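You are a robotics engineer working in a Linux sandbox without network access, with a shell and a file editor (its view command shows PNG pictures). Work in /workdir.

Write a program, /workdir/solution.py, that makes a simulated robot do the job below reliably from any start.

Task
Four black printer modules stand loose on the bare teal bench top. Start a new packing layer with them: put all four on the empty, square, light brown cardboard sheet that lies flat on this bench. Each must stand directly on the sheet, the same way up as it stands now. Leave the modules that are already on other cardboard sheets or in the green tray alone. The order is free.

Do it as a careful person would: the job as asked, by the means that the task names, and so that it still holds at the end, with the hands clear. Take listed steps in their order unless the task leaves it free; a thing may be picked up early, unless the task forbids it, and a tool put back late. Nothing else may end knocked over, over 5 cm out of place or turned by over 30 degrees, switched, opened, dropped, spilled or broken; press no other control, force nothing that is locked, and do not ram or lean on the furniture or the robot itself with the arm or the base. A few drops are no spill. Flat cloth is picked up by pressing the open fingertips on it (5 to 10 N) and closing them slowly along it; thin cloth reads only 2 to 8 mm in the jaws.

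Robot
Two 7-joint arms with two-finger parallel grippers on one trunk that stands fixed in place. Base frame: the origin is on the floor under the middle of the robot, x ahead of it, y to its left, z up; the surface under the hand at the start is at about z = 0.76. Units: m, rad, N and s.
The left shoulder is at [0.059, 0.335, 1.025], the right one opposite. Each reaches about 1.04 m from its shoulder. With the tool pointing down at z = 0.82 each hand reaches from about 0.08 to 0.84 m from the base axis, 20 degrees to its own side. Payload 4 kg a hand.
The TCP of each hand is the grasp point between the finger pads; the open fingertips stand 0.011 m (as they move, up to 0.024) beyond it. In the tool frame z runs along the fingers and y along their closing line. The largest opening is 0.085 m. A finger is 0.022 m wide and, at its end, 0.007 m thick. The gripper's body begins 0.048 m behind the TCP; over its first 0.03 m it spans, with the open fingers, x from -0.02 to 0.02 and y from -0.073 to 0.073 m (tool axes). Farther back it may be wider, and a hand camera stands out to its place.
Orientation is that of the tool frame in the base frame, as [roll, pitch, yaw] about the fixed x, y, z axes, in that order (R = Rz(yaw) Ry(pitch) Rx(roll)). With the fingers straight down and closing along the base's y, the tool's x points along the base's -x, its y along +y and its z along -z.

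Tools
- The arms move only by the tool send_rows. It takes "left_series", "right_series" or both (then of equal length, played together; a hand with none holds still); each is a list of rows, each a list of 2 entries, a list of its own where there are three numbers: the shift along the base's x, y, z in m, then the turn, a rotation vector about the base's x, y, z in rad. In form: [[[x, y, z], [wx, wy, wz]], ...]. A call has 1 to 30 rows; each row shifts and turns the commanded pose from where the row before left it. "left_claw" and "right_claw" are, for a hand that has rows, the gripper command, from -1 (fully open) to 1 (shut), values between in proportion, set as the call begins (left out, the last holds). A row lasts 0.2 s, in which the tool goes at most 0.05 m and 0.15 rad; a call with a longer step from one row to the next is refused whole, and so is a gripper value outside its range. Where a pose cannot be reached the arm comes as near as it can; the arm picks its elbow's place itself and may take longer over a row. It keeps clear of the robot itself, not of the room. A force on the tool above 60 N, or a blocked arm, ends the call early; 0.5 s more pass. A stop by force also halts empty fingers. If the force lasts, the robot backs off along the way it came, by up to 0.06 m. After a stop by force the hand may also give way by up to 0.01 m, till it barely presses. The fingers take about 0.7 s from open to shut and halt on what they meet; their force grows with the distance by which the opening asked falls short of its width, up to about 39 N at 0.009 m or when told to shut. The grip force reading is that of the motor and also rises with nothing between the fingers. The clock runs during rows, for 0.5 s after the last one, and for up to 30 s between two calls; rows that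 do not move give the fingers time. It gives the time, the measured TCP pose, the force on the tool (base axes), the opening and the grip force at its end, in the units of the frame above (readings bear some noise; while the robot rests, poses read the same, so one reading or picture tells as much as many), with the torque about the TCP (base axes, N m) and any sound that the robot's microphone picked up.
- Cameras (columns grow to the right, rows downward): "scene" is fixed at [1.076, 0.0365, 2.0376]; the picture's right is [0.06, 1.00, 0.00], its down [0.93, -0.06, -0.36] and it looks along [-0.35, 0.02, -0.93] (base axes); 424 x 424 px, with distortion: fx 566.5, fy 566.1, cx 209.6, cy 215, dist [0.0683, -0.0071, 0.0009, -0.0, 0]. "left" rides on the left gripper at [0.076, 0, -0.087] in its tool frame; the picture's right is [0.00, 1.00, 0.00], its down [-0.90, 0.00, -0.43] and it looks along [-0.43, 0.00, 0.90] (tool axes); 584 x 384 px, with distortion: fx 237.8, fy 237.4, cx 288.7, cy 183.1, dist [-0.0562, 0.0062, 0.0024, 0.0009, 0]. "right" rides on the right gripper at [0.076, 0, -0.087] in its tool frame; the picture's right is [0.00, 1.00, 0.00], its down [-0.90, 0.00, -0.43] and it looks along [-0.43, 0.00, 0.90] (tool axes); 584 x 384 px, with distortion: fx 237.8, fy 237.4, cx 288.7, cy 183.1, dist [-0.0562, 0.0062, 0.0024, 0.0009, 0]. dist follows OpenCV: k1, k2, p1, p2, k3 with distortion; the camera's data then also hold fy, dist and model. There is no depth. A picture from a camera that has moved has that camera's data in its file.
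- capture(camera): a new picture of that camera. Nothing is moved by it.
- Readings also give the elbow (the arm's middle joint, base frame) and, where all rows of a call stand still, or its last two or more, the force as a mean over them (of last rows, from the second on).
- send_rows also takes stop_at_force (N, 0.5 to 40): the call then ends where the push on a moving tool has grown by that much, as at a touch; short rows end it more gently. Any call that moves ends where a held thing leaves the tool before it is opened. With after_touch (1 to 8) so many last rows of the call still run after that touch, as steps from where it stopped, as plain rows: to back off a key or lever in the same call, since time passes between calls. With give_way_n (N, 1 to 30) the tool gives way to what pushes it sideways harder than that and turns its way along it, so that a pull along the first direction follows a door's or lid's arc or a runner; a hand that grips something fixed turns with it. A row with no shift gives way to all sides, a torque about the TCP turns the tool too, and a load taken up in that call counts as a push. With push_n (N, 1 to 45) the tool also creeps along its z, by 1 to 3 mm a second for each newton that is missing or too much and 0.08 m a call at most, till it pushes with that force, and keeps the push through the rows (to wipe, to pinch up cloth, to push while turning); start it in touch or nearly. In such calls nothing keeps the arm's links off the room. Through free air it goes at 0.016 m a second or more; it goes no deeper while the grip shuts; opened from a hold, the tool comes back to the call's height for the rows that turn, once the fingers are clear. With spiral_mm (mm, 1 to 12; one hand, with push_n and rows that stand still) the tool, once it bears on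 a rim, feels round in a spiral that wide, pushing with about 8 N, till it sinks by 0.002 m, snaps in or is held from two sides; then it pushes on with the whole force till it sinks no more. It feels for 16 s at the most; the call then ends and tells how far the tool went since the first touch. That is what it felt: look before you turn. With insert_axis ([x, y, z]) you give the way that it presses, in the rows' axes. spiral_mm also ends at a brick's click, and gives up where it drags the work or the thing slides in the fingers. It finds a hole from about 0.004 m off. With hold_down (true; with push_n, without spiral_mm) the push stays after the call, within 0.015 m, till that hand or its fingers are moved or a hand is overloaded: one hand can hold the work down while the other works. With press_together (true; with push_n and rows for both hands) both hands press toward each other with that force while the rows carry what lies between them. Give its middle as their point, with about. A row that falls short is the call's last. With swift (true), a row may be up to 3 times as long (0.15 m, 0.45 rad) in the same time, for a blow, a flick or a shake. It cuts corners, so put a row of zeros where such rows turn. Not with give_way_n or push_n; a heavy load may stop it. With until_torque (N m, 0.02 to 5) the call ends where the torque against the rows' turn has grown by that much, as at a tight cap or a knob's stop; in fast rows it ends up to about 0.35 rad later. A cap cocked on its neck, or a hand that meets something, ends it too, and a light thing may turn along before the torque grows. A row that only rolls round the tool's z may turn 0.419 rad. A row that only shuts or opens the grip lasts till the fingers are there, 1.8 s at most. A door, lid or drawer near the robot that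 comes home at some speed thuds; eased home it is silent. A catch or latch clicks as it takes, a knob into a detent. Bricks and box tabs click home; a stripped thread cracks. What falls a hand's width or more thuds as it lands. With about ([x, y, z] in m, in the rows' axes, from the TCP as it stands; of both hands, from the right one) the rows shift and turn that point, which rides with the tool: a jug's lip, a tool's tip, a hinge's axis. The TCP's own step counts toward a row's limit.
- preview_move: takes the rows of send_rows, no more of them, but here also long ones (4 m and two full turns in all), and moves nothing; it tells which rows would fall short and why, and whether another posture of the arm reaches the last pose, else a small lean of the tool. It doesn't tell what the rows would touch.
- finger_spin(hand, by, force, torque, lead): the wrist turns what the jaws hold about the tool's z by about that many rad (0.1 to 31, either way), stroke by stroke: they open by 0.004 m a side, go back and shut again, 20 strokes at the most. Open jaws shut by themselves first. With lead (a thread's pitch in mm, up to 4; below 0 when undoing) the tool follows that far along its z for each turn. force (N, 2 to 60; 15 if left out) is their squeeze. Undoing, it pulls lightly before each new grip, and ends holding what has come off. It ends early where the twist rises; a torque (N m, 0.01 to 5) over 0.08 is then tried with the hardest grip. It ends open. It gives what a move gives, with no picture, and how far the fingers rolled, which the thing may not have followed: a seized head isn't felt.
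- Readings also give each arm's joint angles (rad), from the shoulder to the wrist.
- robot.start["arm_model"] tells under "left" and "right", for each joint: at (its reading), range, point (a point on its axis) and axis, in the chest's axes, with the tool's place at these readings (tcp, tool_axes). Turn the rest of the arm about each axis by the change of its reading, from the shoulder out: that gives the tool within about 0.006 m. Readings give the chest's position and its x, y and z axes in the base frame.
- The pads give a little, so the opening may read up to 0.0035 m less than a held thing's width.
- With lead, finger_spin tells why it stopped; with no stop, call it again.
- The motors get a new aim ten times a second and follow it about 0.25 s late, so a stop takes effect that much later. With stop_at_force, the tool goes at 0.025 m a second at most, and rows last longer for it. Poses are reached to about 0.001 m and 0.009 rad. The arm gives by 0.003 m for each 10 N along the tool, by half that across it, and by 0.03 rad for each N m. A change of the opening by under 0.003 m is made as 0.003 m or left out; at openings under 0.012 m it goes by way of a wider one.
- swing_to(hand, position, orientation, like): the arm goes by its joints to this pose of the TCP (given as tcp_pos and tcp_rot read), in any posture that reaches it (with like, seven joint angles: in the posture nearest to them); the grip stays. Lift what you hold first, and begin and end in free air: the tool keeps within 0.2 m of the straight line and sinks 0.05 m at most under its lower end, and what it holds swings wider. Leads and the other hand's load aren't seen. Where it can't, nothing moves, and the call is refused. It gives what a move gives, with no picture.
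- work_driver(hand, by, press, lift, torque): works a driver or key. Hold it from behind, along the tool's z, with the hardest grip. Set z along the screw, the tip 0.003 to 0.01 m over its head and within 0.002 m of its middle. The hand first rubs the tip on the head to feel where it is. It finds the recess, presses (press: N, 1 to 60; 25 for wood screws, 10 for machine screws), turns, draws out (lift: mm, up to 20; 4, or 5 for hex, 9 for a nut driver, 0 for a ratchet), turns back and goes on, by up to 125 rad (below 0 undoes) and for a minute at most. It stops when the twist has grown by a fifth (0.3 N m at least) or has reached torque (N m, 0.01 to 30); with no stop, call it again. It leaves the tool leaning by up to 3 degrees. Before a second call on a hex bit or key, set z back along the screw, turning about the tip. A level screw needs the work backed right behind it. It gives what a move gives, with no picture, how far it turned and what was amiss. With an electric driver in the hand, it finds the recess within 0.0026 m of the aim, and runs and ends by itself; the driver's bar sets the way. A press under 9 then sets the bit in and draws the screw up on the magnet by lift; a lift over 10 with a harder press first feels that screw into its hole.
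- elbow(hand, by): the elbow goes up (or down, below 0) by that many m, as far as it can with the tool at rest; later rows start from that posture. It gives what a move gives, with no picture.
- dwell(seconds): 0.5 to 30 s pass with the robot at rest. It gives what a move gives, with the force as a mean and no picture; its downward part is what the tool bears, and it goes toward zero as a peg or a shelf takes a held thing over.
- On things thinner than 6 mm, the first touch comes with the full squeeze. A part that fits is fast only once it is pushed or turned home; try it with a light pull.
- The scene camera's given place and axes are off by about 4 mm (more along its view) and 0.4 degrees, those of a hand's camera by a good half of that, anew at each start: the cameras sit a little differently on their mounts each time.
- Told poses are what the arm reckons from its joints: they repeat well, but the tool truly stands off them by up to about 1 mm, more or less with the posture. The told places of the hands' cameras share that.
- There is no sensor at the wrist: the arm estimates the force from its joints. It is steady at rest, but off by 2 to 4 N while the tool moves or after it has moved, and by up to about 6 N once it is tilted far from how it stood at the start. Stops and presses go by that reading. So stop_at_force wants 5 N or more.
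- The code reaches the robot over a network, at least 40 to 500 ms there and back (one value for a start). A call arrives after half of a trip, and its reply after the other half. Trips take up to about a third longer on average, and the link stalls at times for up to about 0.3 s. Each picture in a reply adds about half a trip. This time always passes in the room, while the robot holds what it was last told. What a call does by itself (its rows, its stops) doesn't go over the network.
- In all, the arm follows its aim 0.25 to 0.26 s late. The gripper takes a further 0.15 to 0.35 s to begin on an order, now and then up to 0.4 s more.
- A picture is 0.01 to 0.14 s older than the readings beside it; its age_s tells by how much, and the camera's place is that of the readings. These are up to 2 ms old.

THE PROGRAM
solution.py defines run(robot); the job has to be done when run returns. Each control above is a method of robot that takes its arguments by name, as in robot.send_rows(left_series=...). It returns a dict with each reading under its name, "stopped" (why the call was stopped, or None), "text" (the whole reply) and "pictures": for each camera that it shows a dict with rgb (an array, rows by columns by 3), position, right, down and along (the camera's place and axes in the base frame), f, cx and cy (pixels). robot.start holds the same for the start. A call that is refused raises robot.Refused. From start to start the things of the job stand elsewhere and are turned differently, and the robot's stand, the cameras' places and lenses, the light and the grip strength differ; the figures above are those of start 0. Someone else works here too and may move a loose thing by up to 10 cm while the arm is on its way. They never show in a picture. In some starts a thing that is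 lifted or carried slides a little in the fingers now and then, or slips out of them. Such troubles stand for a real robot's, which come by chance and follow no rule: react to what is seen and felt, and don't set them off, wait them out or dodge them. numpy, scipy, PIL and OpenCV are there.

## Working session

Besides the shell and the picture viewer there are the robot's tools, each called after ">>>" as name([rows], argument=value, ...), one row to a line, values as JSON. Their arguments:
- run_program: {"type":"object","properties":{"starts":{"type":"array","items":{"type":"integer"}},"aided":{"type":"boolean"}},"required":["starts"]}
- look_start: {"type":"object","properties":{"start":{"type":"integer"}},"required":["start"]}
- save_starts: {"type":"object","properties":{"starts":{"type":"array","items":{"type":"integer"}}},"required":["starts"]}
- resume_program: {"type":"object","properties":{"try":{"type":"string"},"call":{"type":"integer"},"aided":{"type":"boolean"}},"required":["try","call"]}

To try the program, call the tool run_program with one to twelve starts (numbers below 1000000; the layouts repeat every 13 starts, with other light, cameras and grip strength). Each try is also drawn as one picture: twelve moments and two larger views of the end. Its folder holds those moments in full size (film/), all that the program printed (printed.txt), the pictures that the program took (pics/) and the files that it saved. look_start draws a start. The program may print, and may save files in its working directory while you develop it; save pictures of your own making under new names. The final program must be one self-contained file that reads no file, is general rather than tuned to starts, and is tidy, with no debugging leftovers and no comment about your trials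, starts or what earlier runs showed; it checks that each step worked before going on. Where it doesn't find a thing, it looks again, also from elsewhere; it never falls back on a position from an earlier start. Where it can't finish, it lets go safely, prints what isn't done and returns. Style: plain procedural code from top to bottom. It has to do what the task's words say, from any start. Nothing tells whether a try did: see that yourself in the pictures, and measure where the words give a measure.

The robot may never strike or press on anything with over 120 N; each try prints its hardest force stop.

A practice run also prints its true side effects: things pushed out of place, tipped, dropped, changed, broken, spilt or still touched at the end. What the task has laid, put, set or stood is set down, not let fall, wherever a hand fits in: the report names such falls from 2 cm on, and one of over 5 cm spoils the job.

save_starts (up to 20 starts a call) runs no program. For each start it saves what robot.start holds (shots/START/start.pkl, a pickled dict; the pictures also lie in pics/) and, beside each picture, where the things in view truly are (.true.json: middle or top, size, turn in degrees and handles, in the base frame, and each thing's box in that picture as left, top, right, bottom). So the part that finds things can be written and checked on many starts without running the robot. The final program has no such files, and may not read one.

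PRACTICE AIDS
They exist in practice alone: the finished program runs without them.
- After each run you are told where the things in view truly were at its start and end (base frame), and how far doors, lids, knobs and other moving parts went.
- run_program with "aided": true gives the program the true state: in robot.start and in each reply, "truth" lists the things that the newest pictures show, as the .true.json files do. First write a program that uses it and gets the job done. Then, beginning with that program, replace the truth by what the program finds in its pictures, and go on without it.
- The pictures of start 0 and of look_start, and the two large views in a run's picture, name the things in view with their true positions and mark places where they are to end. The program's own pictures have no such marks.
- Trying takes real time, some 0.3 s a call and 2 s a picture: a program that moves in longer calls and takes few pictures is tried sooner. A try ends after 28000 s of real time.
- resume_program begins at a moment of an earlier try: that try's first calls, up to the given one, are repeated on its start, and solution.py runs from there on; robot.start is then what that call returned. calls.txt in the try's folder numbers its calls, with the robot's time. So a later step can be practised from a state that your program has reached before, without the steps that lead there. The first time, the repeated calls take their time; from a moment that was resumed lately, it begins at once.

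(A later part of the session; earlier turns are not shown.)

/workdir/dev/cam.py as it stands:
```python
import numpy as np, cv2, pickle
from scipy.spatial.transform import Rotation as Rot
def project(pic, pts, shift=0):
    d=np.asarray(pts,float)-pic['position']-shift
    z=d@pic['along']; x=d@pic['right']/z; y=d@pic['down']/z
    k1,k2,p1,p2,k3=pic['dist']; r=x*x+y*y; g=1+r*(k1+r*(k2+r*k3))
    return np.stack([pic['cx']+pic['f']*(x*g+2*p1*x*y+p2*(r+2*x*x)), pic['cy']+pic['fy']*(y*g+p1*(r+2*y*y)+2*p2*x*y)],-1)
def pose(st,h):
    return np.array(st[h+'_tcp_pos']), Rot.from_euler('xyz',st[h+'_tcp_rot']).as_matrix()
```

View /workdir/dev/m1.png

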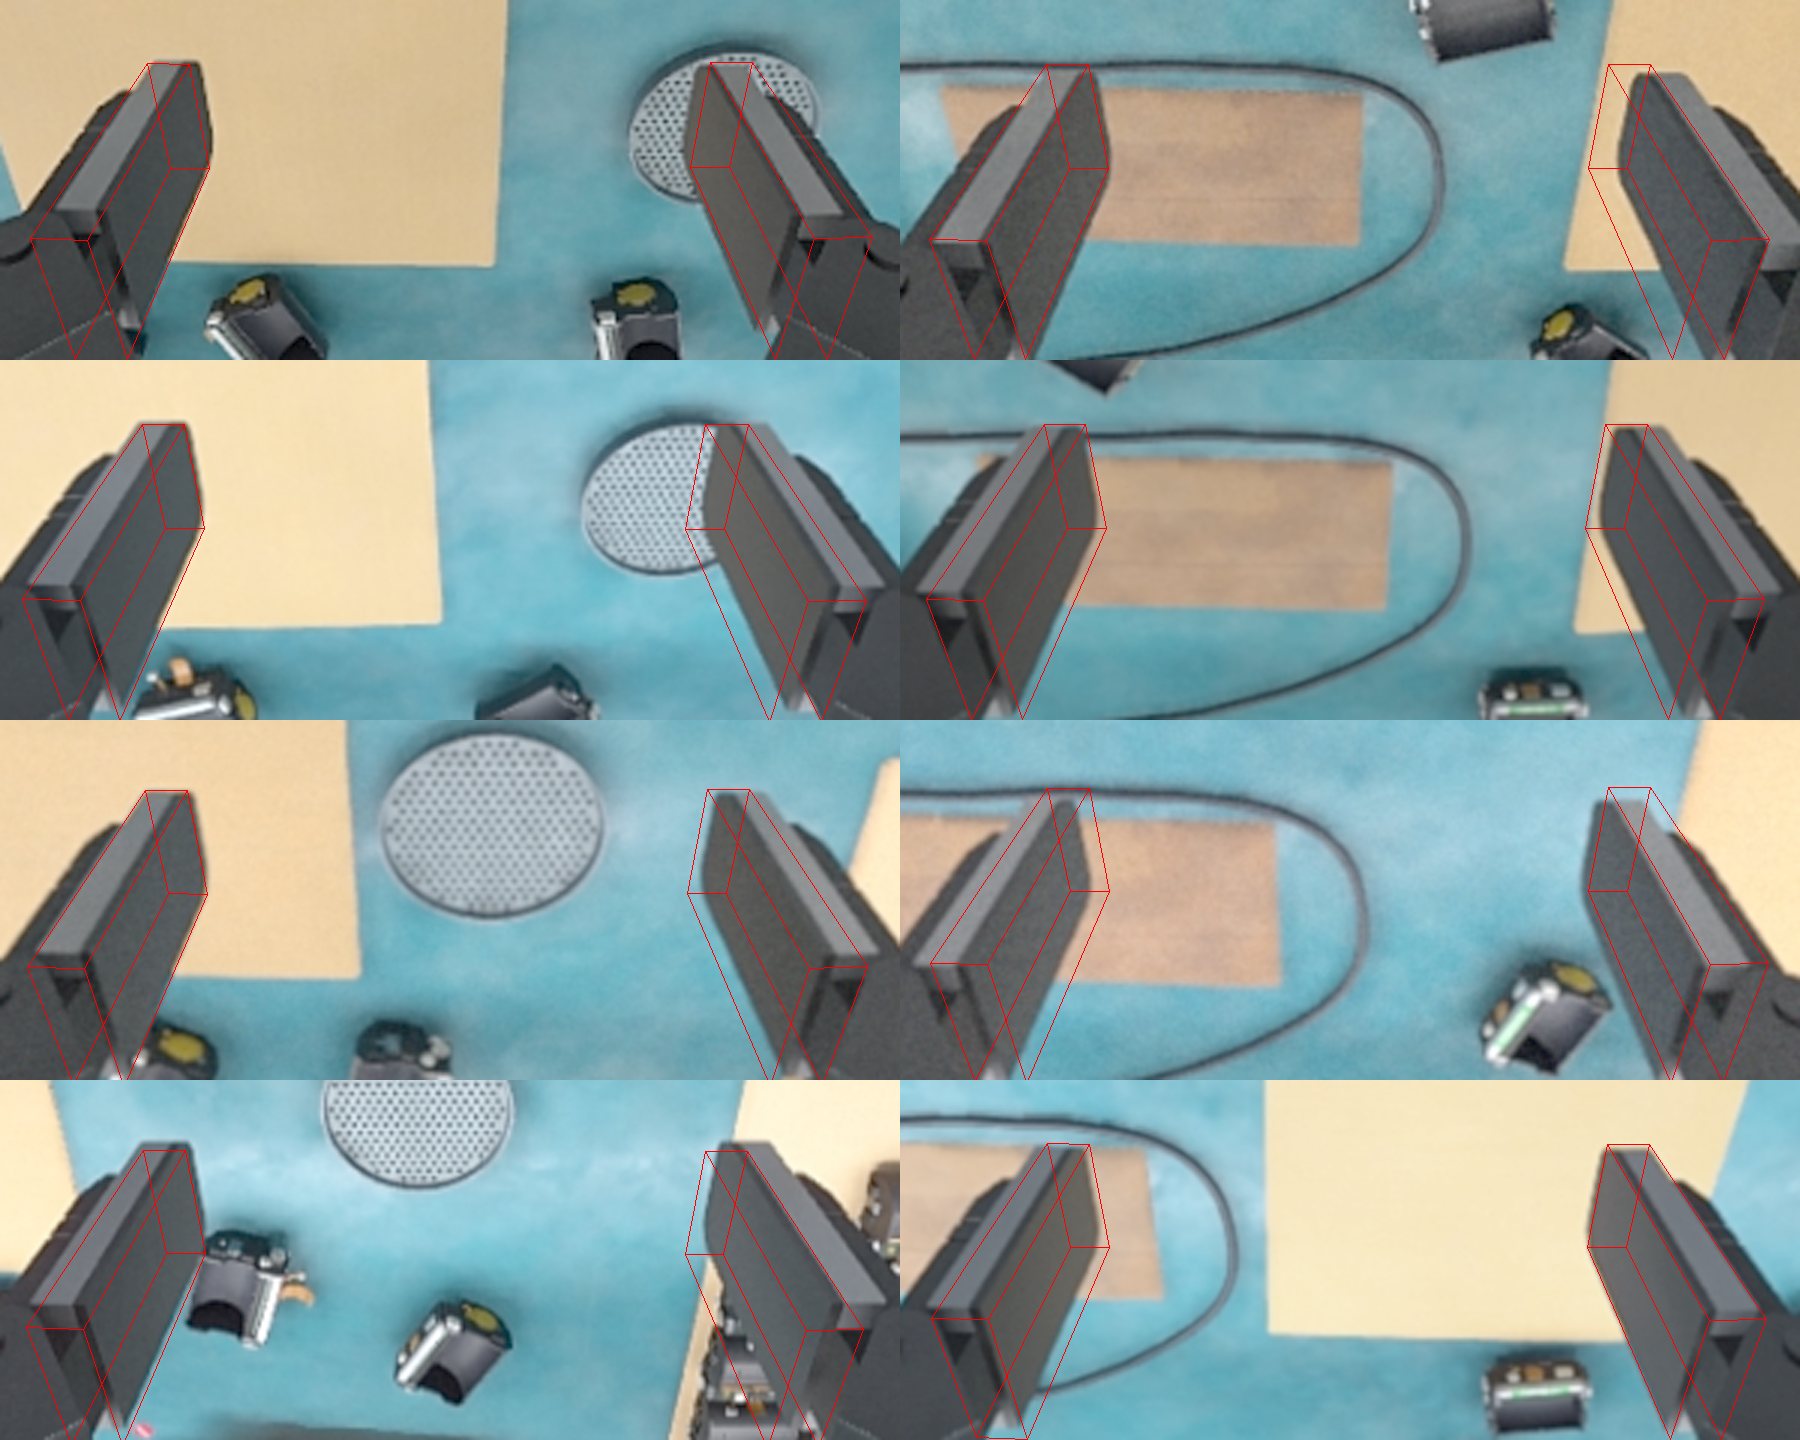

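```bash
cd /workdir; cat > dev/col.py <<'E'
import sys,json; sys.path.insert(0,'dev')
from cam import *
np.set_printoptions(linewidth=200,suppress=True,precision=2)
def samp(pic,pts):
    uv=project(pic,pts); H,W=pic['rgb'].shape[:2]
    ok=(uv[:,0]>1)&(uv[:,0]<W-2)&(uv[:,1]>1)&(uv[:,1]<(H-2 if H==424 else 205))
    return cv2.GaussianBlur(pic['rgb'],(0,0),0.8)[uv[ok,1].round().astype(int),uv[ok,0].round().astype(int)].astype(float)
rng=np.random.default_rng(0)
for s in range(20):
  d=pickle.load(open(f'shots/{s}/start.pkl','rb'))
  th=json.load(open(f'shots/{s}/pics/000_scene.true.json'))['things']
  sh=[t for t in th if 'square' in t['name']][0]
  for c in ('scene','right'):
    pic=d['pictures'][c]
    b=samp(pic,np.c_[rng.uniform(.42,1.0,4000),rng.uniform(-.5,.5,4000),np.full(4000,.76)])
    t=(b[:,1]+b[:,2])/2-b[:,0]; k=t>12; b=b[k]; r=t[k]/b.max(1)
    card=samp(pic,np.array(sh['centre'])+np.c_[rng.uniform(-.09,.09,(300,2)),np.zeros(300)])
    m=[]
    for t in th:
      if 'printer' in t['name']:
        y=np.radians(t['yaw']); fy=np.array([-np.sin(y),np.cos(y),0]); cc=np.array(t['centre'])-fy*(0.01+(0.01 if t['size'][1]>.07 else 0))+[0,0,.016]
        m.append(samp(pic,cc+np.c_[rng.uniform(-.01,.01,(30,2)),np.zeros(30)]))
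    m=np.vstack(m)
    print(s,c[:2],'bench',np.median(b,0),'ratio',np.percentile(r,[3,15,50,90]),'I',np.percentile(b.max(1),[3,97]),'card',np.median(card,0) if len(card) else '','mod',np.percentile(m,50,0) if len(m) else '')
E
python3 dev/col.py
cat > dev/geo.py <<'E'
import sys; sys.path.insert(0,'dev')
from cam import *
o=pickle.load(open('runs/002_start0/close.pkl','rb'))
y=np.radians(104); ex=np.array([np.cos(y),np.sin(y),0]); ey=np.array([-np.sin(y),np.cos(y),0]); c=np.array([0.598,-0.169,0])
ims=[]
for i in (1,3,5,6,7,8):
    pic=o[i]['pictures']['right']; sh=-0.0030*pic['right']+0.0045*pic['along']-0.0005*pic['down']
    g=np.arange(-275,275)*0.0002; X,Y=np.meshgrid(g,-g)
    P=c+X[...,None]*ex+Y[...,None]*ey+[0,0,0.791]
    uv=project(pic,P,sh).astype(np.float32)
    im=cv2.remap(pic['rgb'][:,:,::-1].copy(),uv[...,0],uv[...,1],cv2.INTER_CUBIC); im=(255*(im/255.)**.6).astype(np.uint8)
    for k in range(25,550,50):
        for j in range(25,550,50): cv2.circle(im,(k,j),2,(0,0,255) if 275 not in (k,j) else (0,255,255),-1)
    ims.append(im)
cv2.imwrite('dev/m1.png',np.vstack([np.hstack(ims[:3]),np.hstack(ims[3:])]))
E
python3 dev/geo.py
```

```text
0 sc bench [ 57. 122. 136.] ratio [0.21 0.4  0.52 0.58] I [ 91. 172.] card [210. 176. 115.] mod [49. 57. 64.]
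0 ri bench [ 61.  121.5 133. ] ratio [0.29 0.37 0.49 0.57] I [111.19 169.81] card [203. 161. 103.] mod [51. 54. 54.]
1 sc bench [ 64. 128. 141.] ratio [0.17 0.3  0.49 0.56] I [ 95. 167.] card [221. 178. 115.] mod [44. 46. 51.]
1 ri bench [ 64. 122. 135.] ratio [0.28 0.35 0.48 0.57] I [121.76 165.  ] card [205. 167. 113.] mod [27. 30. 35.]
2 sc bench [ 64. 131. 147.] ratio [0.17 0.33 0.49 0.57] I [ 94. 186.] card [227. 188. 127.] mod [69. 73. 79.]
2 ri bench [ 76. 144. 160.] ratio [0.28 0.36 0.47 0.56] I [120.03 194.  ] card [232.5 191.  126. ] mod [49.5 54.5 62. ]
3 sc bench [ 76. 149. 163.] ratio [0.16 0.28 0.48 0.55] I [115.86 195.  ] card [255.  209.5 141. ] mod [72. 73. 80.]
3 ri bench [ 67. 134. 153.] ratio [0.27 0.36 0.5  0.59] I [119.69 194.  ] card  mod [49.5 55.  65. ]
4 sc bench [ 61. 119. 136.] ratio [0.17 0.32 0.47 0.56] I [ 93. 160.] card [211. 169. 113.] mod [52.  54.5 62.5]
4 ri bench [ 84. 156. 178.] ratio [0.31 0.38 0.47 0.55] I [153.66 213.  ] card [254. 216. 149.] mod [77.  78.  86.5]
5 sc bench [ 70. 133. 139.] ratio [0.16 0.23 0.46 0.54] I [ 96.76 165.  ] card [243. 186. 114.] mod [64. 62. 64.]
5 ri bench [ 69. 134. 143.] ratio [0.27 0.35 0.49 0.56] I [106.23 185.  ] card [230. 184. 120.] mod [54.  55.5 60. ]
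6 sc bench [ 66.  136.  153.5] ratio [0.16 0.32 0.49 0.57] I [101. 198.] card [230. 197. 139.] mod [49. 52. 59.]
6 ri bench [ 78. 145. 163.] ratio [0.29 0.35 0.47 0.57] I [138.   197.28] card [230. 190. 132.] mod [56.5 59.  65.5]
7 sc bench [ 70. 147. 160.] ratio [0.24 0.32 0.51 0.58] I [100. 199.] card [241. 204. 138.] mod [80.5 84.5 90. ]
7 ri bench [ 77. 158. 174.] ratio [0.3  0.37 0.49 0.58] I [129. 203.] card  mod [62.  66.  71.5]
8 sc bench [ 58. 117. 128.] ratio [0.14 0.35 0.48 0.56] I [ 82. 164.] card [216. 174. 114.] mod [53.5 56.  60. ]
8 ri bench [ 72.  128.5 133. ] ratio [0.23 0.31 0.44 0.54] I [118. 163.] card [225. 171. 106.] mod [73. 69. 68.]
9 sc bench [ 60. 126. 139.] ratio [0.11 0.32 0.51 0.59] I [ 79. 183.] card [222. 190. 132.] mod [67.5 72.  79.5]
9 ri bench [ 90. 166. 188.] ratio [0.21 0.33 0.46 0.56] I [142.57 243.  ] card [241. 215. 157.] mod [45.5 51.5 61.5]
10 sc bench [ 68. 136. 155.] ratio [0.19 0.31 0.49 0.58] I [109. 184.] card [227. 189. 129.] mod [58.5 63.  71.5]
10 ri bench [ 65. 120. 132.] ratio [0.28 0.33 0.45 0.56] I [102.64 160.68] card [195. 158. 106.] mod [63. 65. 69.]
11 sc bench [ 82. 156. 159.] ratio [0.14 0.23 0.47 0.55] I [120. 191.] card [254.  214.  138.5] mod [61.  60.5 61.5]
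11 ri bench [ 78. 135. 143.] ratio [0.23 0.28 0.42 0.55] I [118. 182.] card [206. 176. 120.] mod 
12 sc bench [ 79. 149. 163.] ratio [0.13 0.28 0.46 0.54] I [114. 193.] card [252.  202.5 135. ] mod [80.5 80.5 86.5]
12 ri bench [ 90.5 166.  187. ] ratio [0.13 0.34 0.45 0.55] I [145.69 221.  ] card [247. 220. 159.] mod [38.  42.  49.5]
13 sc bench [ 74. 154. 173.] ratio [0.11 0.32 0.49 0.57] I [113. 238.] card [255. 226. 163.] mod [68.5 74.  84. ]
13 ri bench [ 94. 173. 196.] ratio [0.26 0.37 0.5  0.57] I [132. 255.] card [254.  254.5 207. ] mod [47. 53. 62.]
14 sc bench [ 59. 118. 133.] ratio [0.18 0.29 0.49 0.58] I [ 95.26 155.  ] card [205. 167. 110.] mod [50.5 53.  58.5]
14 ri bench [ 59. 115. 129.] ratio [0.28 0.35 0.48 0.56] I [107. 154.] card [201. 162. 110.] mod [24.  26.5 30.5]
15 sc bench [ 79. 166. 186.] ratio [0.19 0.32 0.5  0.58] I [112. 212.] card [255. 228. 156.] mod [64. 75. 85.]
15 ri bench [ 71.  140.5 153. ] ratio [0.31 0.38 0.49 0.59] I [121.09 186.  ] card [215. 183. 125.] mod [55. 63. 68.]
16 sc bench [ 55. 114. 126.] ratio [0.19 0.32 0.51 0.59] I [ 89.93 155.  ] card [205. 167. 109.] mod [51. 55. 59.]
16 ri bench [ 68. 114. 118.] ratio [0.2  0.26 0.4  0.51] I [ 84. 140.] card  mod [45.  42.5 45. ]
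17 sc bench [ 63. 131. 145.] ratio [0.16 0.35 0.49 0.56] I [ 96.   187.97] card [230. 189. 126.] mod [60.5 65.  70.5]
17 ri bench [ 83. 156. 175.] ratio [0.29 0.36 0.47 0.57] I [144.78 209.  ] card [255. 214. 145.] mod [72.5 76.  83.5]
18 sc bench [ 62. 136. 158.] ratio [0.21 0.35 0.52 0.59] I [ 90. 186.] card [219. 189. 134.] mod [53.  60.5 71. ]
18 ri bench [ 70. 151. 178.] ratio [0.17 0.38 0.52 0.59] I [101.78 219.  ] card [238. 204. 147.] mod [42.  48.5 58.5]
19 sc bench [ 59.5 115.  125. ] ratio [0.18 0.27 0.46 0.56] I [ 86. 159.] card [217.5 167.  107.5] mod [60. 59. 63.]
19 ri bench [ 55. 113. 127.] ratio [0.32 0.39 0.5  0.59] I [104.26 155.  ] card [180. 149. 100.] mod [50.5 53.5 59.5]
```

View /workdir/dev/m1.png

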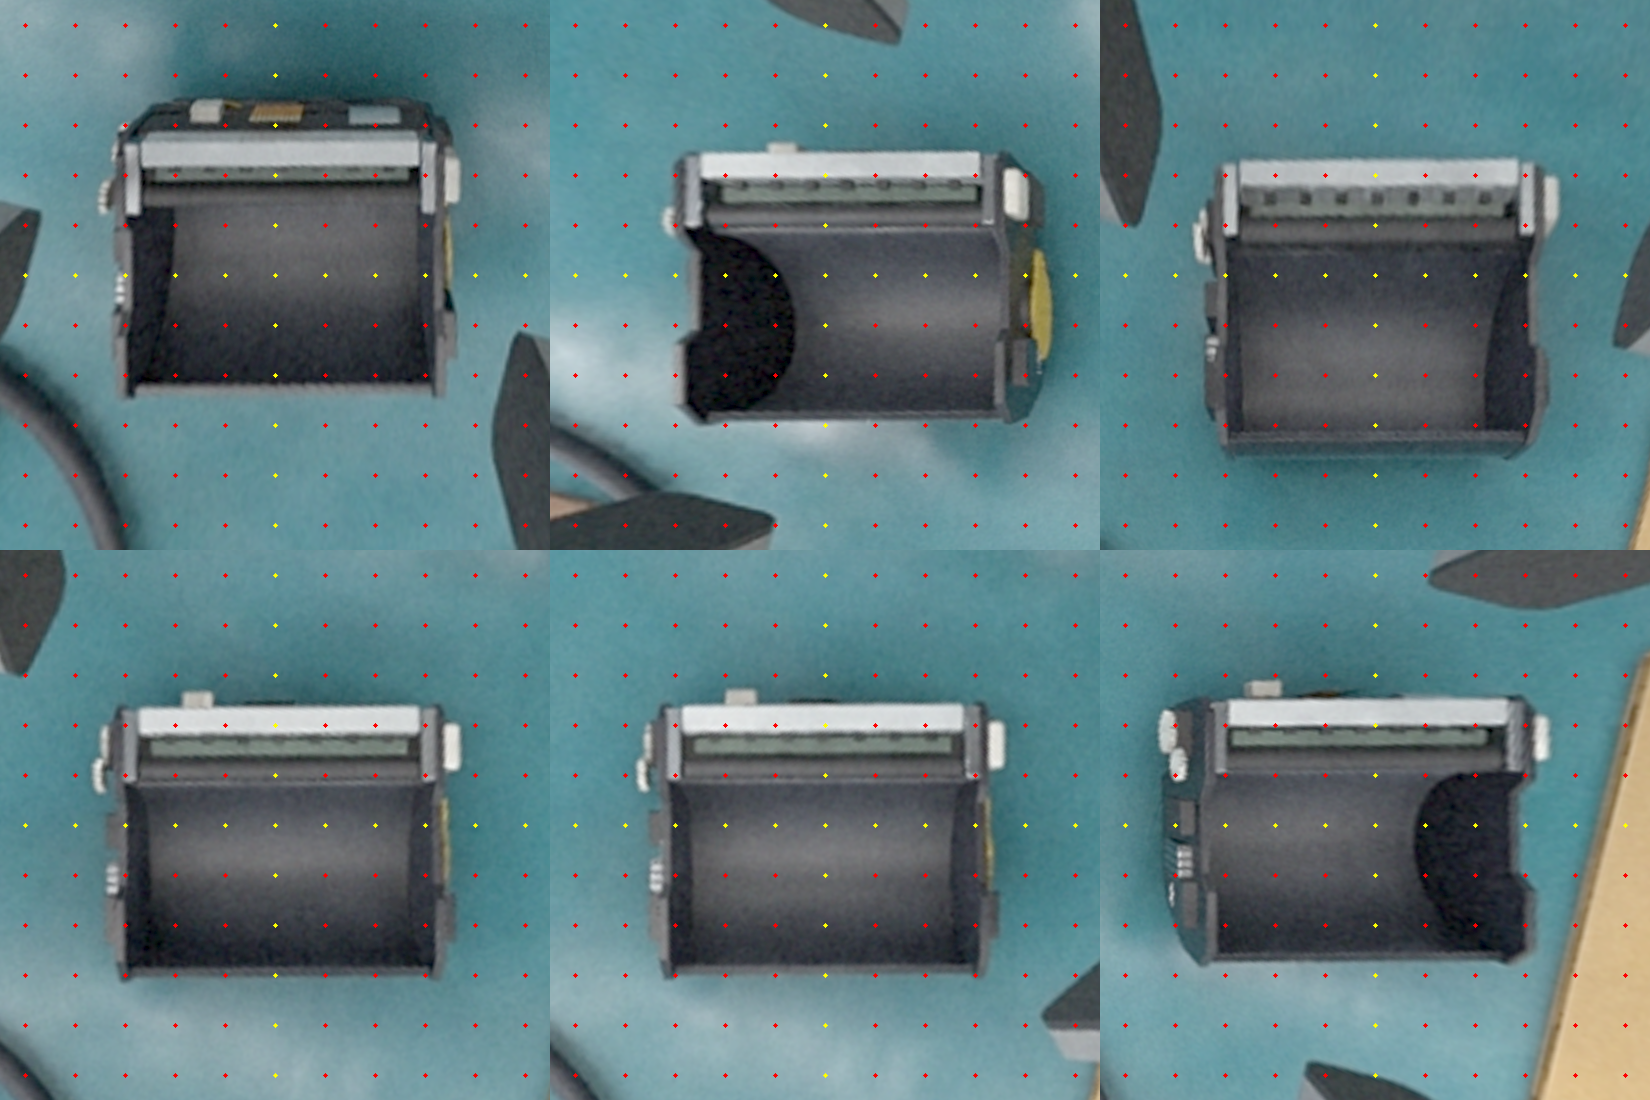

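```bash
cd /workdir; cat > dev/p1.py <<'E'
"""Stand the four loose printer modules on the empty square cardboard sheet.

Each round surveys the bench, picks the module that is easiest to take, aims at
it with the hand camera, carries it low round whatever stands in the way and
sets it down by touch. The job is done when a survey shows four on the sheet.

A tool pose is (x, y, z, heading, lean): the fingers lean from straight down
toward the heading, the jaws stay level and the hand camera is on the upper side.
A pose on the bench is (x, y, yaw).
"""
import itertools

import cv2
import numpy as np
from scipy import ndimage
from scipy.spatial.transform import Rotation

COUNT = 4
BENCH_Z = 0.76
SHEET_HALF = np.array([0.155, 0.1425])
SHEET_THICKNESS = 0.003

# A module's x runs along its print head; its y points from the paper cradle to the head.
MODULE_HALF = np.array([0.036, 0.029])
MODULE_HEIGHT = 0.032
MODULE_PROFILE = [(0.0265, 0.031), (0.0265, 0.003), (0.022, 0.0), (-0.014, 0.0),
                  (-0.0275, 0.013), (-0.0275, 0.029)]
MODULE_SIDE = 0.0335
HEAD_BAR = ((-0.028, 0.028), (0.0205, 0.0265), (0.031,))
CRADLE = ((-0.028, 0.028), (-0.024, 0.012), (0.029,))

SIDES = {"left": 1, "right": -1}
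FULL_OPENING = 0.0853

# The top-view map of the bench: rows run along x, columns along y.
MAP_CORNER = np.array([0.25, -0.80])
MAP_CELL = 0.004
MAP_SHAPE = (250, 400)


# ---------------------------------------------------------------- geometry

def box(xs, ys, zs):
    return np.array(list(itertools.product(xs, ys, zs)), float)


def rectangle(half):
    return np.array([[1, 1], [-1, 1], [-1, -1], [1, -1]]) * half


def turned(points, angle):
    """Points of the plane turned about the origin; the arguments broadcast."""
    x, y = points[..., 0], points[..., 1]
    cos, sin = np.cos(angle), np.sin(angle)
    return np.stack([cos * x - sin * y, sin * x + cos * y], axis=-1)


def to_base(pose, points):
    return np.asarray(pose[:2]) + turned(points, pose[2])


def to_local(pose, points):
    return turned(points - np.asarray(pose[:2]), -pose[2])


def wrapped(angle, period=2 * np.pi):
    return (angle + period / 2) % period - period / 2


def ramp(values, low, high):
    return np.clip((values - low) / (high - low), 0, 1)


def tool_frame(readings, hand):
    axes = Rotation.from_euler("xyz", readings[hand + "_tcp_rot"]).as_matrix()
    return np.array(readings[hand + "_tcp_pos"]), axes


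def fingertip_length(opening):
    """How far the fingertips stand beyond the TCP; they advance as they close."""
    return 0.024 - 0.013 * (opening / FULL_OPENING) ** 2.5


# ---------------------------------------------------------------- pictures

def project(picture, points):
    """Pixels of base-frame points, and their depths."""
    offsets = points - picture["position"]
    depth = offsets @ picture["along"]
    x = offsets @ picture["right"] / np.maximum(depth, 0.01)
    y = offsets @ picture["down"] / np.maximum(depth, 0.01)
    k1, k2, p1, p2, k3 = picture.get("dist", np.zeros(5))
    r2 = np.minimum(x * x + y * y, 4.0)
    gain = 1 + r2 * (k1 + r2 * (k2 + r2 * k3))
    u = picture["cx"] + picture["f"] * (x * gain + 2 * p1 * x * y + p2 * (r2 + 2 * x * x))
    v = picture["cy"] + picture.get("fy", picture["f"]) * (y * gain + 2 * p2 * x * y + p1 * (r2 + 2 * y * y))
    return np.stack([u, v], axis=-1).astype(np.float32), depth


def fill_hull(image, pixels, value):
    hull = cv2.convexHull(np.round(np.clip(pixels, -2000, 2000) * 16).astype(np.int32))
    cv2.fillConvexPoly(image, hull, value, shift=4)
    return image


def colour_layers(rgb):
    """Per pixel: how much it looks like bench, like cardboard, and its brightness (bench = 1)."""
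    red, green, blue = cv2.split(cv2.GaussianBlur(rgb.astype(np.float32), (0, 0), 0.6))
    value = np.maximum(np.maximum(red, green), blue) + 1
    teal = (np.minimum(green, blue) - red) / value * (blue > 0.85 * green)
    plain_bench = value[teal > 0.3]
    light = value / (np.median(plain_bench) if plain_bench.size > 2000 else 150.0)
    bench = ramp(teal, 0.08, 0.26) * ramp(light, 0.35, 0.6)
    brown = (red - blue) / value * (red > 0.95 * green) * (green > 0.55 * red)
    card = ramp(brown + 0.1 * (np.minimum(red, green) > 245), 0.12, 0.24) * ramp(light, 0.45, 0.8)
    return bench, card, np.minimum(light, 1.3)


def unhidden(picture, readings, camera):
    """1 where the robot does not stand in the camera's view, else 0."""
    seen = np.ones(picture["rgb"].shape[:2], np.uint8)
    for hand in SIDES:
        tcp, axes = tool_frame(readings, hand)
        opening = readings[hand + "_grip_width"]
        pad, tip = opening / 2 - 0.001, fingertip_length(opening) + 0.002
        parts = [box((-0.024, 0.024), (-0.04, 0.04), (-0.085, -0.05))]
        for side in (1, -1):
            parts.append(box((-0.012, 0.012), (side * pad, side * (pad + 0.014)), (tip - 0.05, tip)))
            parts.append(box((-0.016, 0.016), (side * pad, side * 0.076), (-0.085, tip - 0.038)))
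        if hand != camera:
            parts.append(box((-0.06, 0.10), (-0.05, 0.05), (-0.2, -0.07)))
            joints = [tcp - 0.15 * axes[:, 2], tcp - 0.31 * axes[:, 2], np.array(readings[hand + "_elbow"])]
            pixels, depths = project(picture, np.linspace(joints[:-1], joints[1:], 12).reshape(-1, 3))
            for (u, v), depth in zip(pixels, depths):
                if depth > 0.1:
                    cv2.circle(seen, (int(u), int(v)), int(picture["f"] * 0.06 / depth), 0, -1)
        for corners in parts:
            pixels, depths = project(picture, tcp + corners @ axes.T)
            if depths.min() > 0.01:
                fill_hull(seen, pixels, 0)
    return seen


def mount_error(shots):
    """How far a hand camera sits off its told place, in its own axes.

    shots are (picture, TCP, tool axes) with the fingers wide open. The shift is
    the one that lays the fingertips' known outline on their outline in the pictures.
    """
    inner, tip = FULL_OPENING / 2 + 0.0003, fingertip_length(FULL_OPENING)
    outline = np.array([[-0.011, inner, tip - 0.03], [-0.011, inner, tip], [0.011, inner, tip],
                        [0.011, inner + 0.007, tip], [0.011, inner + 0.007, tip - 0.008]])
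    outward = np.array([[-0.7, -0.7, 0], [0, -1, 0], [0.7, 0, 0.7], [0.7, 0.7, 0]]) * 0.0008
    edge = np.linspace(outline[:-1], outline[1:], 10)[1:-1]
    probes = np.array([[(edge + way * outward) * [1, side, 1] for side in (1, -1)] for way in (1, -1)])
    probes = probes.reshape(2, -1, 3)
    best = np.zeros(3)
    for step, spans in ((0.001, (8, 8, 14)), (0.00025, (4, 4, 6))):
        shifts = best + step * box(*(range(-n, n + 1) for n in spans))
        contrast = 0
        for picture, tcp, axes in shots:
            bench, card, light = colour_layers(picture["rgb"])
            behind = np.maximum(bench, card) + light
            moves = shifts @ np.array([picture["right"], picture["down"], picture["along"]])
            pixels, _ = project(picture, (tcp + probes @ axes.T)[:, None] - moves[None, :, None])
            outside, inside = (cv2.remap(behind, p, None, cv2.INTER_LINEAR) for p in pixels)
            contrast = contrast + (outside - inside).mean(axis=1)
        best = shifts[np.argmax(contrast)]
    return best


def make_view(picture, readings, camera, shift):
    """A picture with its camera put right and its layers: bench, card, light, seen."""
    axes = np.array([picture["right"], picture["down"], picture["along"]])
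    view = dict(picture, position=picture["position"] + shift @ axes)
    seen = unhidden(view, readings, camera).astype(np.float32)
    view["layers"] = cv2.merge([layer * seen for layer in colour_layers(picture["rgb"])] + [seen])
    return view


def from_above(view, z, corner=MAP_CORNER, cell=MAP_CELL, shape=MAP_SHAPE):
    """The view's layers as they fall on a level grid at the height z."""
    xy = corner + cell * np.stack(np.indices(shape), axis=-1)
    pixels, _ = project(view, np.dstack([xy, np.full(shape, z)]))
    return cv2.split(cv2.remap(view["layers"], pixels, None, cv2.INTER_LINEAR))


def draw_on_map(image, points, value):
    return fill_hull(image, ((points - MAP_CORNER) / MAP_CELL)[:, ::-1], value)


def mean_filter(mask):
    return mask.astype(np.float32) / mask.sum()


def best_match(layers, make_templates, yaws):
    """Score, row, column and yaw at which the templates agree best with the layers."""
    matches = []
    for yaw in yaws:
        scores = sum(cv2.matchTemplate(layer, template, cv2.TM_CCORR)
                     for layer, template in zip(layers, make_templates(yaw)))
        _, score, _, (column, row) = cv2.minMaxLoc(scores)
        matches.append((score, row, column, yaw))
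    return max(matches)


# ---------------------------------------------------------------- finding things

def ground_maps(views):
    """Maps of where any view shows bare bench, and where cardboard."""
    layers = np.array([from_above(view, BENCH_Z + SHEET_THICKNESS / 2)[:2] for view in views])
    bench, card = layers.max(axis=0)
    return bench, card


def find_sheet(views):
    """Pose of the square of cardboard that has bare bench all round it, or None."""
    bench, card = ground_maps(views)
    radius = 62

    def masks(yaw):
        blank = np.zeros((2 * radius + 1, 2 * radius + 1), np.uint8)
        core, whole, wider = (
            fill_hull(blank.copy(), turned(rectangle(SHEET_HALF + grow), yaw)[:, ::-1] / MAP_CELL + radius, 1)
            for grow in (-0.02, -0.002, 0.018))
        return mean_filter(core), mean_filter(whole - core), mean_filter(wider - whole)

    def templates(yaw):
        core, rim, around = masks(yaw)
        return [0.5 * core + rim - around]

    layers = [np.pad(card - bench, 20)]
    yaw = best_match(layers, templates, np.radians(np.arange(0, 180, 5)))[3]
    yaws = yaw + np.radians(np.add.outer([0, 90], np.arange(-4, 5)).ravel())
    _, row, column, yaw = best_match(layers, templates, yaws)
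    window = layers[0][row:row + 2 * radius + 1, column:column + 2 * radius + 1]
    core, rim, around = ((window * mask).sum() for mask in masks(yaw))
    if core < 0.3 or rim < 0.45 or around > -0.4:
        return None
    return np.append(MAP_CORNER + MAP_CELL * (np.array([row, column]) + radius - 20), yaw)


def fit_module(view, spot, floor, cell):
    """Pose of an upright module near the spot, and how well its outline and its bright head fit."""
    z = floor + MODULE_HEIGHT / 2
    radius, search = round(0.076 / cell), round(0.018 / cell)
    size = 2 * (radius + search) + 1
    corner = np.asarray(spot[:2]) - cell * (radius + search)
    bench, card, light, seen = from_above(view, z, corner, cell, (size, size))
    layers = [2 * np.maximum(bench, card) - seen, light]
    body = np.array([(x, y, up) for x in (-MODULE_SIDE, MODULE_SIDE) for y, up in MODULE_PROFILE])
    camera = view["position"]
    band = cv2.getStructuringElement(cv2.MORPH_ELLIPSE, (2 * round(0.006 / cell) + 1,) * 2)

    def mask(points, yaw):
        stretch = (camera[2] - z) / (camera[2] - floor - points[:, 2:])
        xy = camera[:2] + stretch * (spot[:2] + turned(points[:, :2], yaw) - camera[:2])
        pixels = np.clip((xy - spot[:2]) / cell + radius, 2, 2 * radius - 2)
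        return fill_hull(np.zeros((2 * radius + 1,) * 2, np.uint8), pixels[:, ::-1], 1)

    def templates(yaw):
        shape = mask(body, yaw)
        around, rim = cv2.dilate(shape, band) - shape, shape - cv2.erode(shape, band)
        return [0.5 * (mean_filter(around) - mean_filter(rim)),
                mean_filter(mask(box(*HEAD_BAR), yaw)) - mean_filter(mask(box(*CRADLE), yaw))]

    def weighted(yaw):
        outline, head = templates(yaw)
        return [outline, 0.4 * head]

    yaw = best_match(layers, weighted, np.radians(np.arange(0, 360, 10)))[3]
    _, row, column, yaw = best_match(layers, weighted, yaw + np.radians(np.arange(-7, 8)))
    window = np.s_[row:row + 2 * radius + 1, column:column + 2 * radius + 1]
    outline, head = ((layer[window] * template).sum() for layer, template in zip(layers, templates(yaw)))
    pose = np.append(corner + cell * (np.array([row, column]) + radius), wrapped(yaw))
    return pose, outline, head


def dark_spots(view):
    """Places where the view shows a dark patch of a module's size on open ground."""
    bench, card, light, seen = from_above(view, BENCH_Z + 0.6 * MODULE_HEIGHT)
    dark = seen * (1 - ramp(light, 0.45, 0.75)) * (1 - bench)
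    distance = np.hypot(*(np.indices((39, 39)) - 19)) * MAP_CELL
    core = cv2.filter2D(dark, -1, mean_filter(distance < 0.03))
    around = cv2.filter2D(np.maximum(bench, card), -1, mean_filter(abs(distance - 0.065) < 0.008))
    response = core * (core > 0.4) * (around > 0.35) + 0.5 * around
    peaks = (response == ndimage.maximum_filter(response, 15)) & (core > 0.4) & (around > 0.35)
    return MAP_CORNER + MAP_CELL * np.argwhere(peaks)
E
cat > dev/t1.py <<'E'
import sys,json,pickle,time; sys.path.insert(0,'dev')
from p1 import *
np.set_printoptions(linewidth=200,suppress=True,precision=1)
S=[]
for s in range(20):
  d=pickle.load(open(f'shots/{s}/start.pkl','rb'))
  for h in SIDES: S.append(mount_error([(d['pictures'][h],*tool_frame(d,h))])*1000)
S=np.array(S); print(S[:8],S.mean(0),S.std(0))
for run in ('002','004'):
  o=pickle.load(open(f'runs/{run}_start0/close.pkl','rb'))
  for r in o:
    if 'st' in r and 'right' in r['pictures'] and r['st']['right_grip_width']>.084: print(mount_error([(r['pictures']['right'],*tool_frame(r['st'],'right'))])*1000,end='')
print()
ims=[]
for s,c in ((13,'right'),(9,'scene'),(16,'right'),(11,'scene')):
  d=pickle.load(open(f'shots/{s}/start.pkl','rb'))
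  sh=mount_error([(d['pictures'][c],*tool_frame(d,c))]) if c!='scene' else np.zeros(3)
  v=make_view(d['pictures'][c],d,c,sh); L=v['layers']
  m=np.dstack([L[...,0],L[...,1],(1-L[...,3])*.5])*255
  ims.append(np.vstack([v['rgb'][:384,:,::-1],m[:384].astype(np.uint8)]))
cv2.imwrite('dev/m1.png',np.hstack(ims))
E
python3 dev/t1.py
```

```text
[[ 0.2 -0.2 -5. ]
 [-2.5  0.5  4.5]
 [-1.2  1.   2.5]
 [-0.2  0.5  4.2]
 [-0.8 -0.2  0. ]
 [ 0.5  0.2  1.8]
 [ 0.5 -1.8  0.8]
 [-1.  -4.8 -1. ]] [-0.2 -1.1  0.7] [1.3 1.6 2.5]
[-0.8 -1.8 -0.8][-2.5  0.   4.5][-2.5  0.   4. ][-2.5  0.   4.5][-2.8 -0.5  5. ]Traceback (most recent call last):
  File "/workdir/dev/t1.py", line 18, in <module>
    v=make_view(d['pictures'][c],d,c,sh); L=v['layers']
  File "/workdir/dev/p1.py", line 177, in make_view
    view["layers"] = cv2.merge([layer * seen for layer in colour_layers(picture["rgb"])] + [seen])
                     ~~~~~~~~~^^^^^^^^^^^^^^^^^^^^^^^^^^^^^^^^^^^^^^^^^^^^^^^^^^^^^^^^^^^^^^^^^^^^
cv2.error: OpenCV(4.12.0) /io/opencv/modules/core/src/merge.dispatch.cpp:130: error: (-215:Assertion failed) mv[i].size == mv[0].size && mv[i].depth() == depth in function 'merge'
```

View /workdir/dev/m1.png

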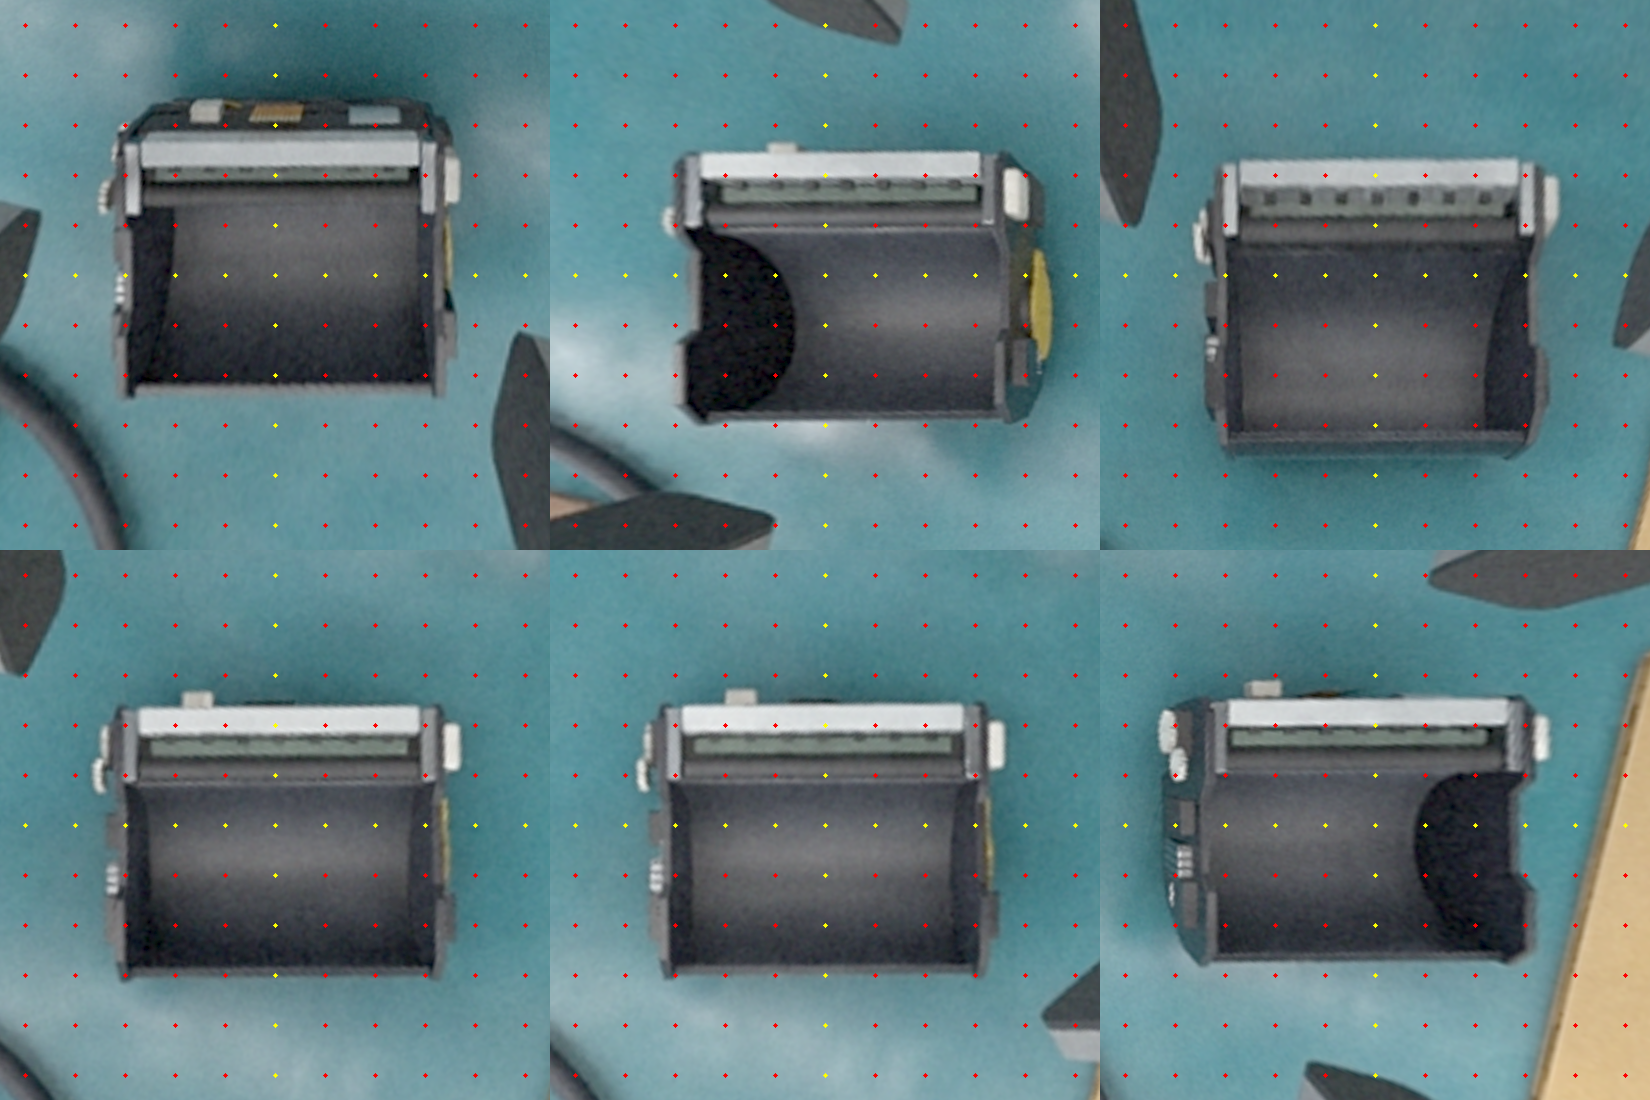

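```bash
cd /workdir; python3 - <<'E'
s=open('dev/p1.py').read()
s=s.replace('''    return bench, card, np.minimum(light, 1.3)''','''    return np.float32([bench, card, np.minimum(light, 1.3)])''')
open('dev/p1.py','w').write(s)
E
python3 dev/t1.py >/dev/null; cat > dev/t2.py <<'E'
import sys,json,pickle,time; sys.path.insert(0,'dev')
from p1 import *
np.set_printoptions(linewidth=200,suppress=True,precision=1)
def tpose(t):
    p=np.array([*t['centre'][:2],np.radians(t['yaw'])])
    if t['size'][1]>.07 and 'module' in t['name']: p[:2]=to_base(p,np.array([0,-0.010]))
    return p
for s in range(20):
  d=pickle.load(open(f'shots/{s}/start.pkl','rb')); t0=time.time()
  th=json.load(open(f'shots/{s}/pics/000_scene.true.json'))['things']
  M=np.array([tpose(t) for t in th if 'printer' in t['name']]); sh=[tpose(t) for t in th if 'square' in t['name']][0]
  views={c:make_view(d['pictures'][c],d,c,mount_error([(d['pictures'][c],*tool_frame(d,c))]) if c!='scene' else np.zeros(3)) for c in ('scene','left','right')}
  f=find_sheet(views.values()); t1=time.time()
  line=f"{s} sheet "+('NONE' if f is None else f"{(f[:2]-sh[:2])*1000} {np.degrees(wrapped(f[2]-sh[2],np.pi)):.0f}")
  for c,v in views.items():
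    line+=f' |{c[0]}'
    for sp in dark_spots(v):
      p,o,hd=fit_module(v,sp,BENCH_Z,0.002)
      e=np.linalg.norm(M[:,:2]-p[:2],axis=1); i=e.argmin()
      line+= f" {e[i]*1000:.0f}/{np.degrees(wrapped(p[2]-M[i,2])):.0f}/{o:.2f}/{hd:.2f}" if e[i]<.03 else f" X({p[0]:.2f},{p[1]:.2f})/{o:.2f}/{hd:.2f}"
  print(line,f'{t1-t0:.1f} {time.time()-t1:.1f}')
E
python3 dev/t2.py
```

```text
Traceback (most recent call last):
  File "/workdir/dev/t2.py", line 13, in <module>
    f=find_sheet(views.values()); t1=time.time()
  File "/workdir/dev/p1.py", line 233, in find_sheet
    yaw = best_match(layers, templates, np.radians(np.arange(0, 180, 5)))[3]
          ~~~~~~~~~~^^^^^^^^^^^^^^^^^^^^^^^^^^^^^^^^^^^^^^^^^^^^^^^^^^^^^
  File "/workdir/dev/p1.py", line 200, in best_match
    scores = sum(cv2.matchTemplate(layer, template, cv2.TM_CCORR)
  File "/workdir/dev/p1.py", line 200, in <genexpr>
    scores = sum(cv2.matchTemplate(layer, template, cv2.TM_CCORR)
                 ~~~~~~~~~~~~~~~~~^^^^^^^^^^^^^^^^^^^^^^^^^^^^^^^
cv2.error: OpenCV(4.12.0) /io/opencv/modules/imgproc/src/templmatch.cpp:1168: error: (-215:Assertion failed) (depth == CV_8U || depth == CV_32F) && type == _templ.type() && _img.dims() <= 2 in function 'matchTemplate'
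```

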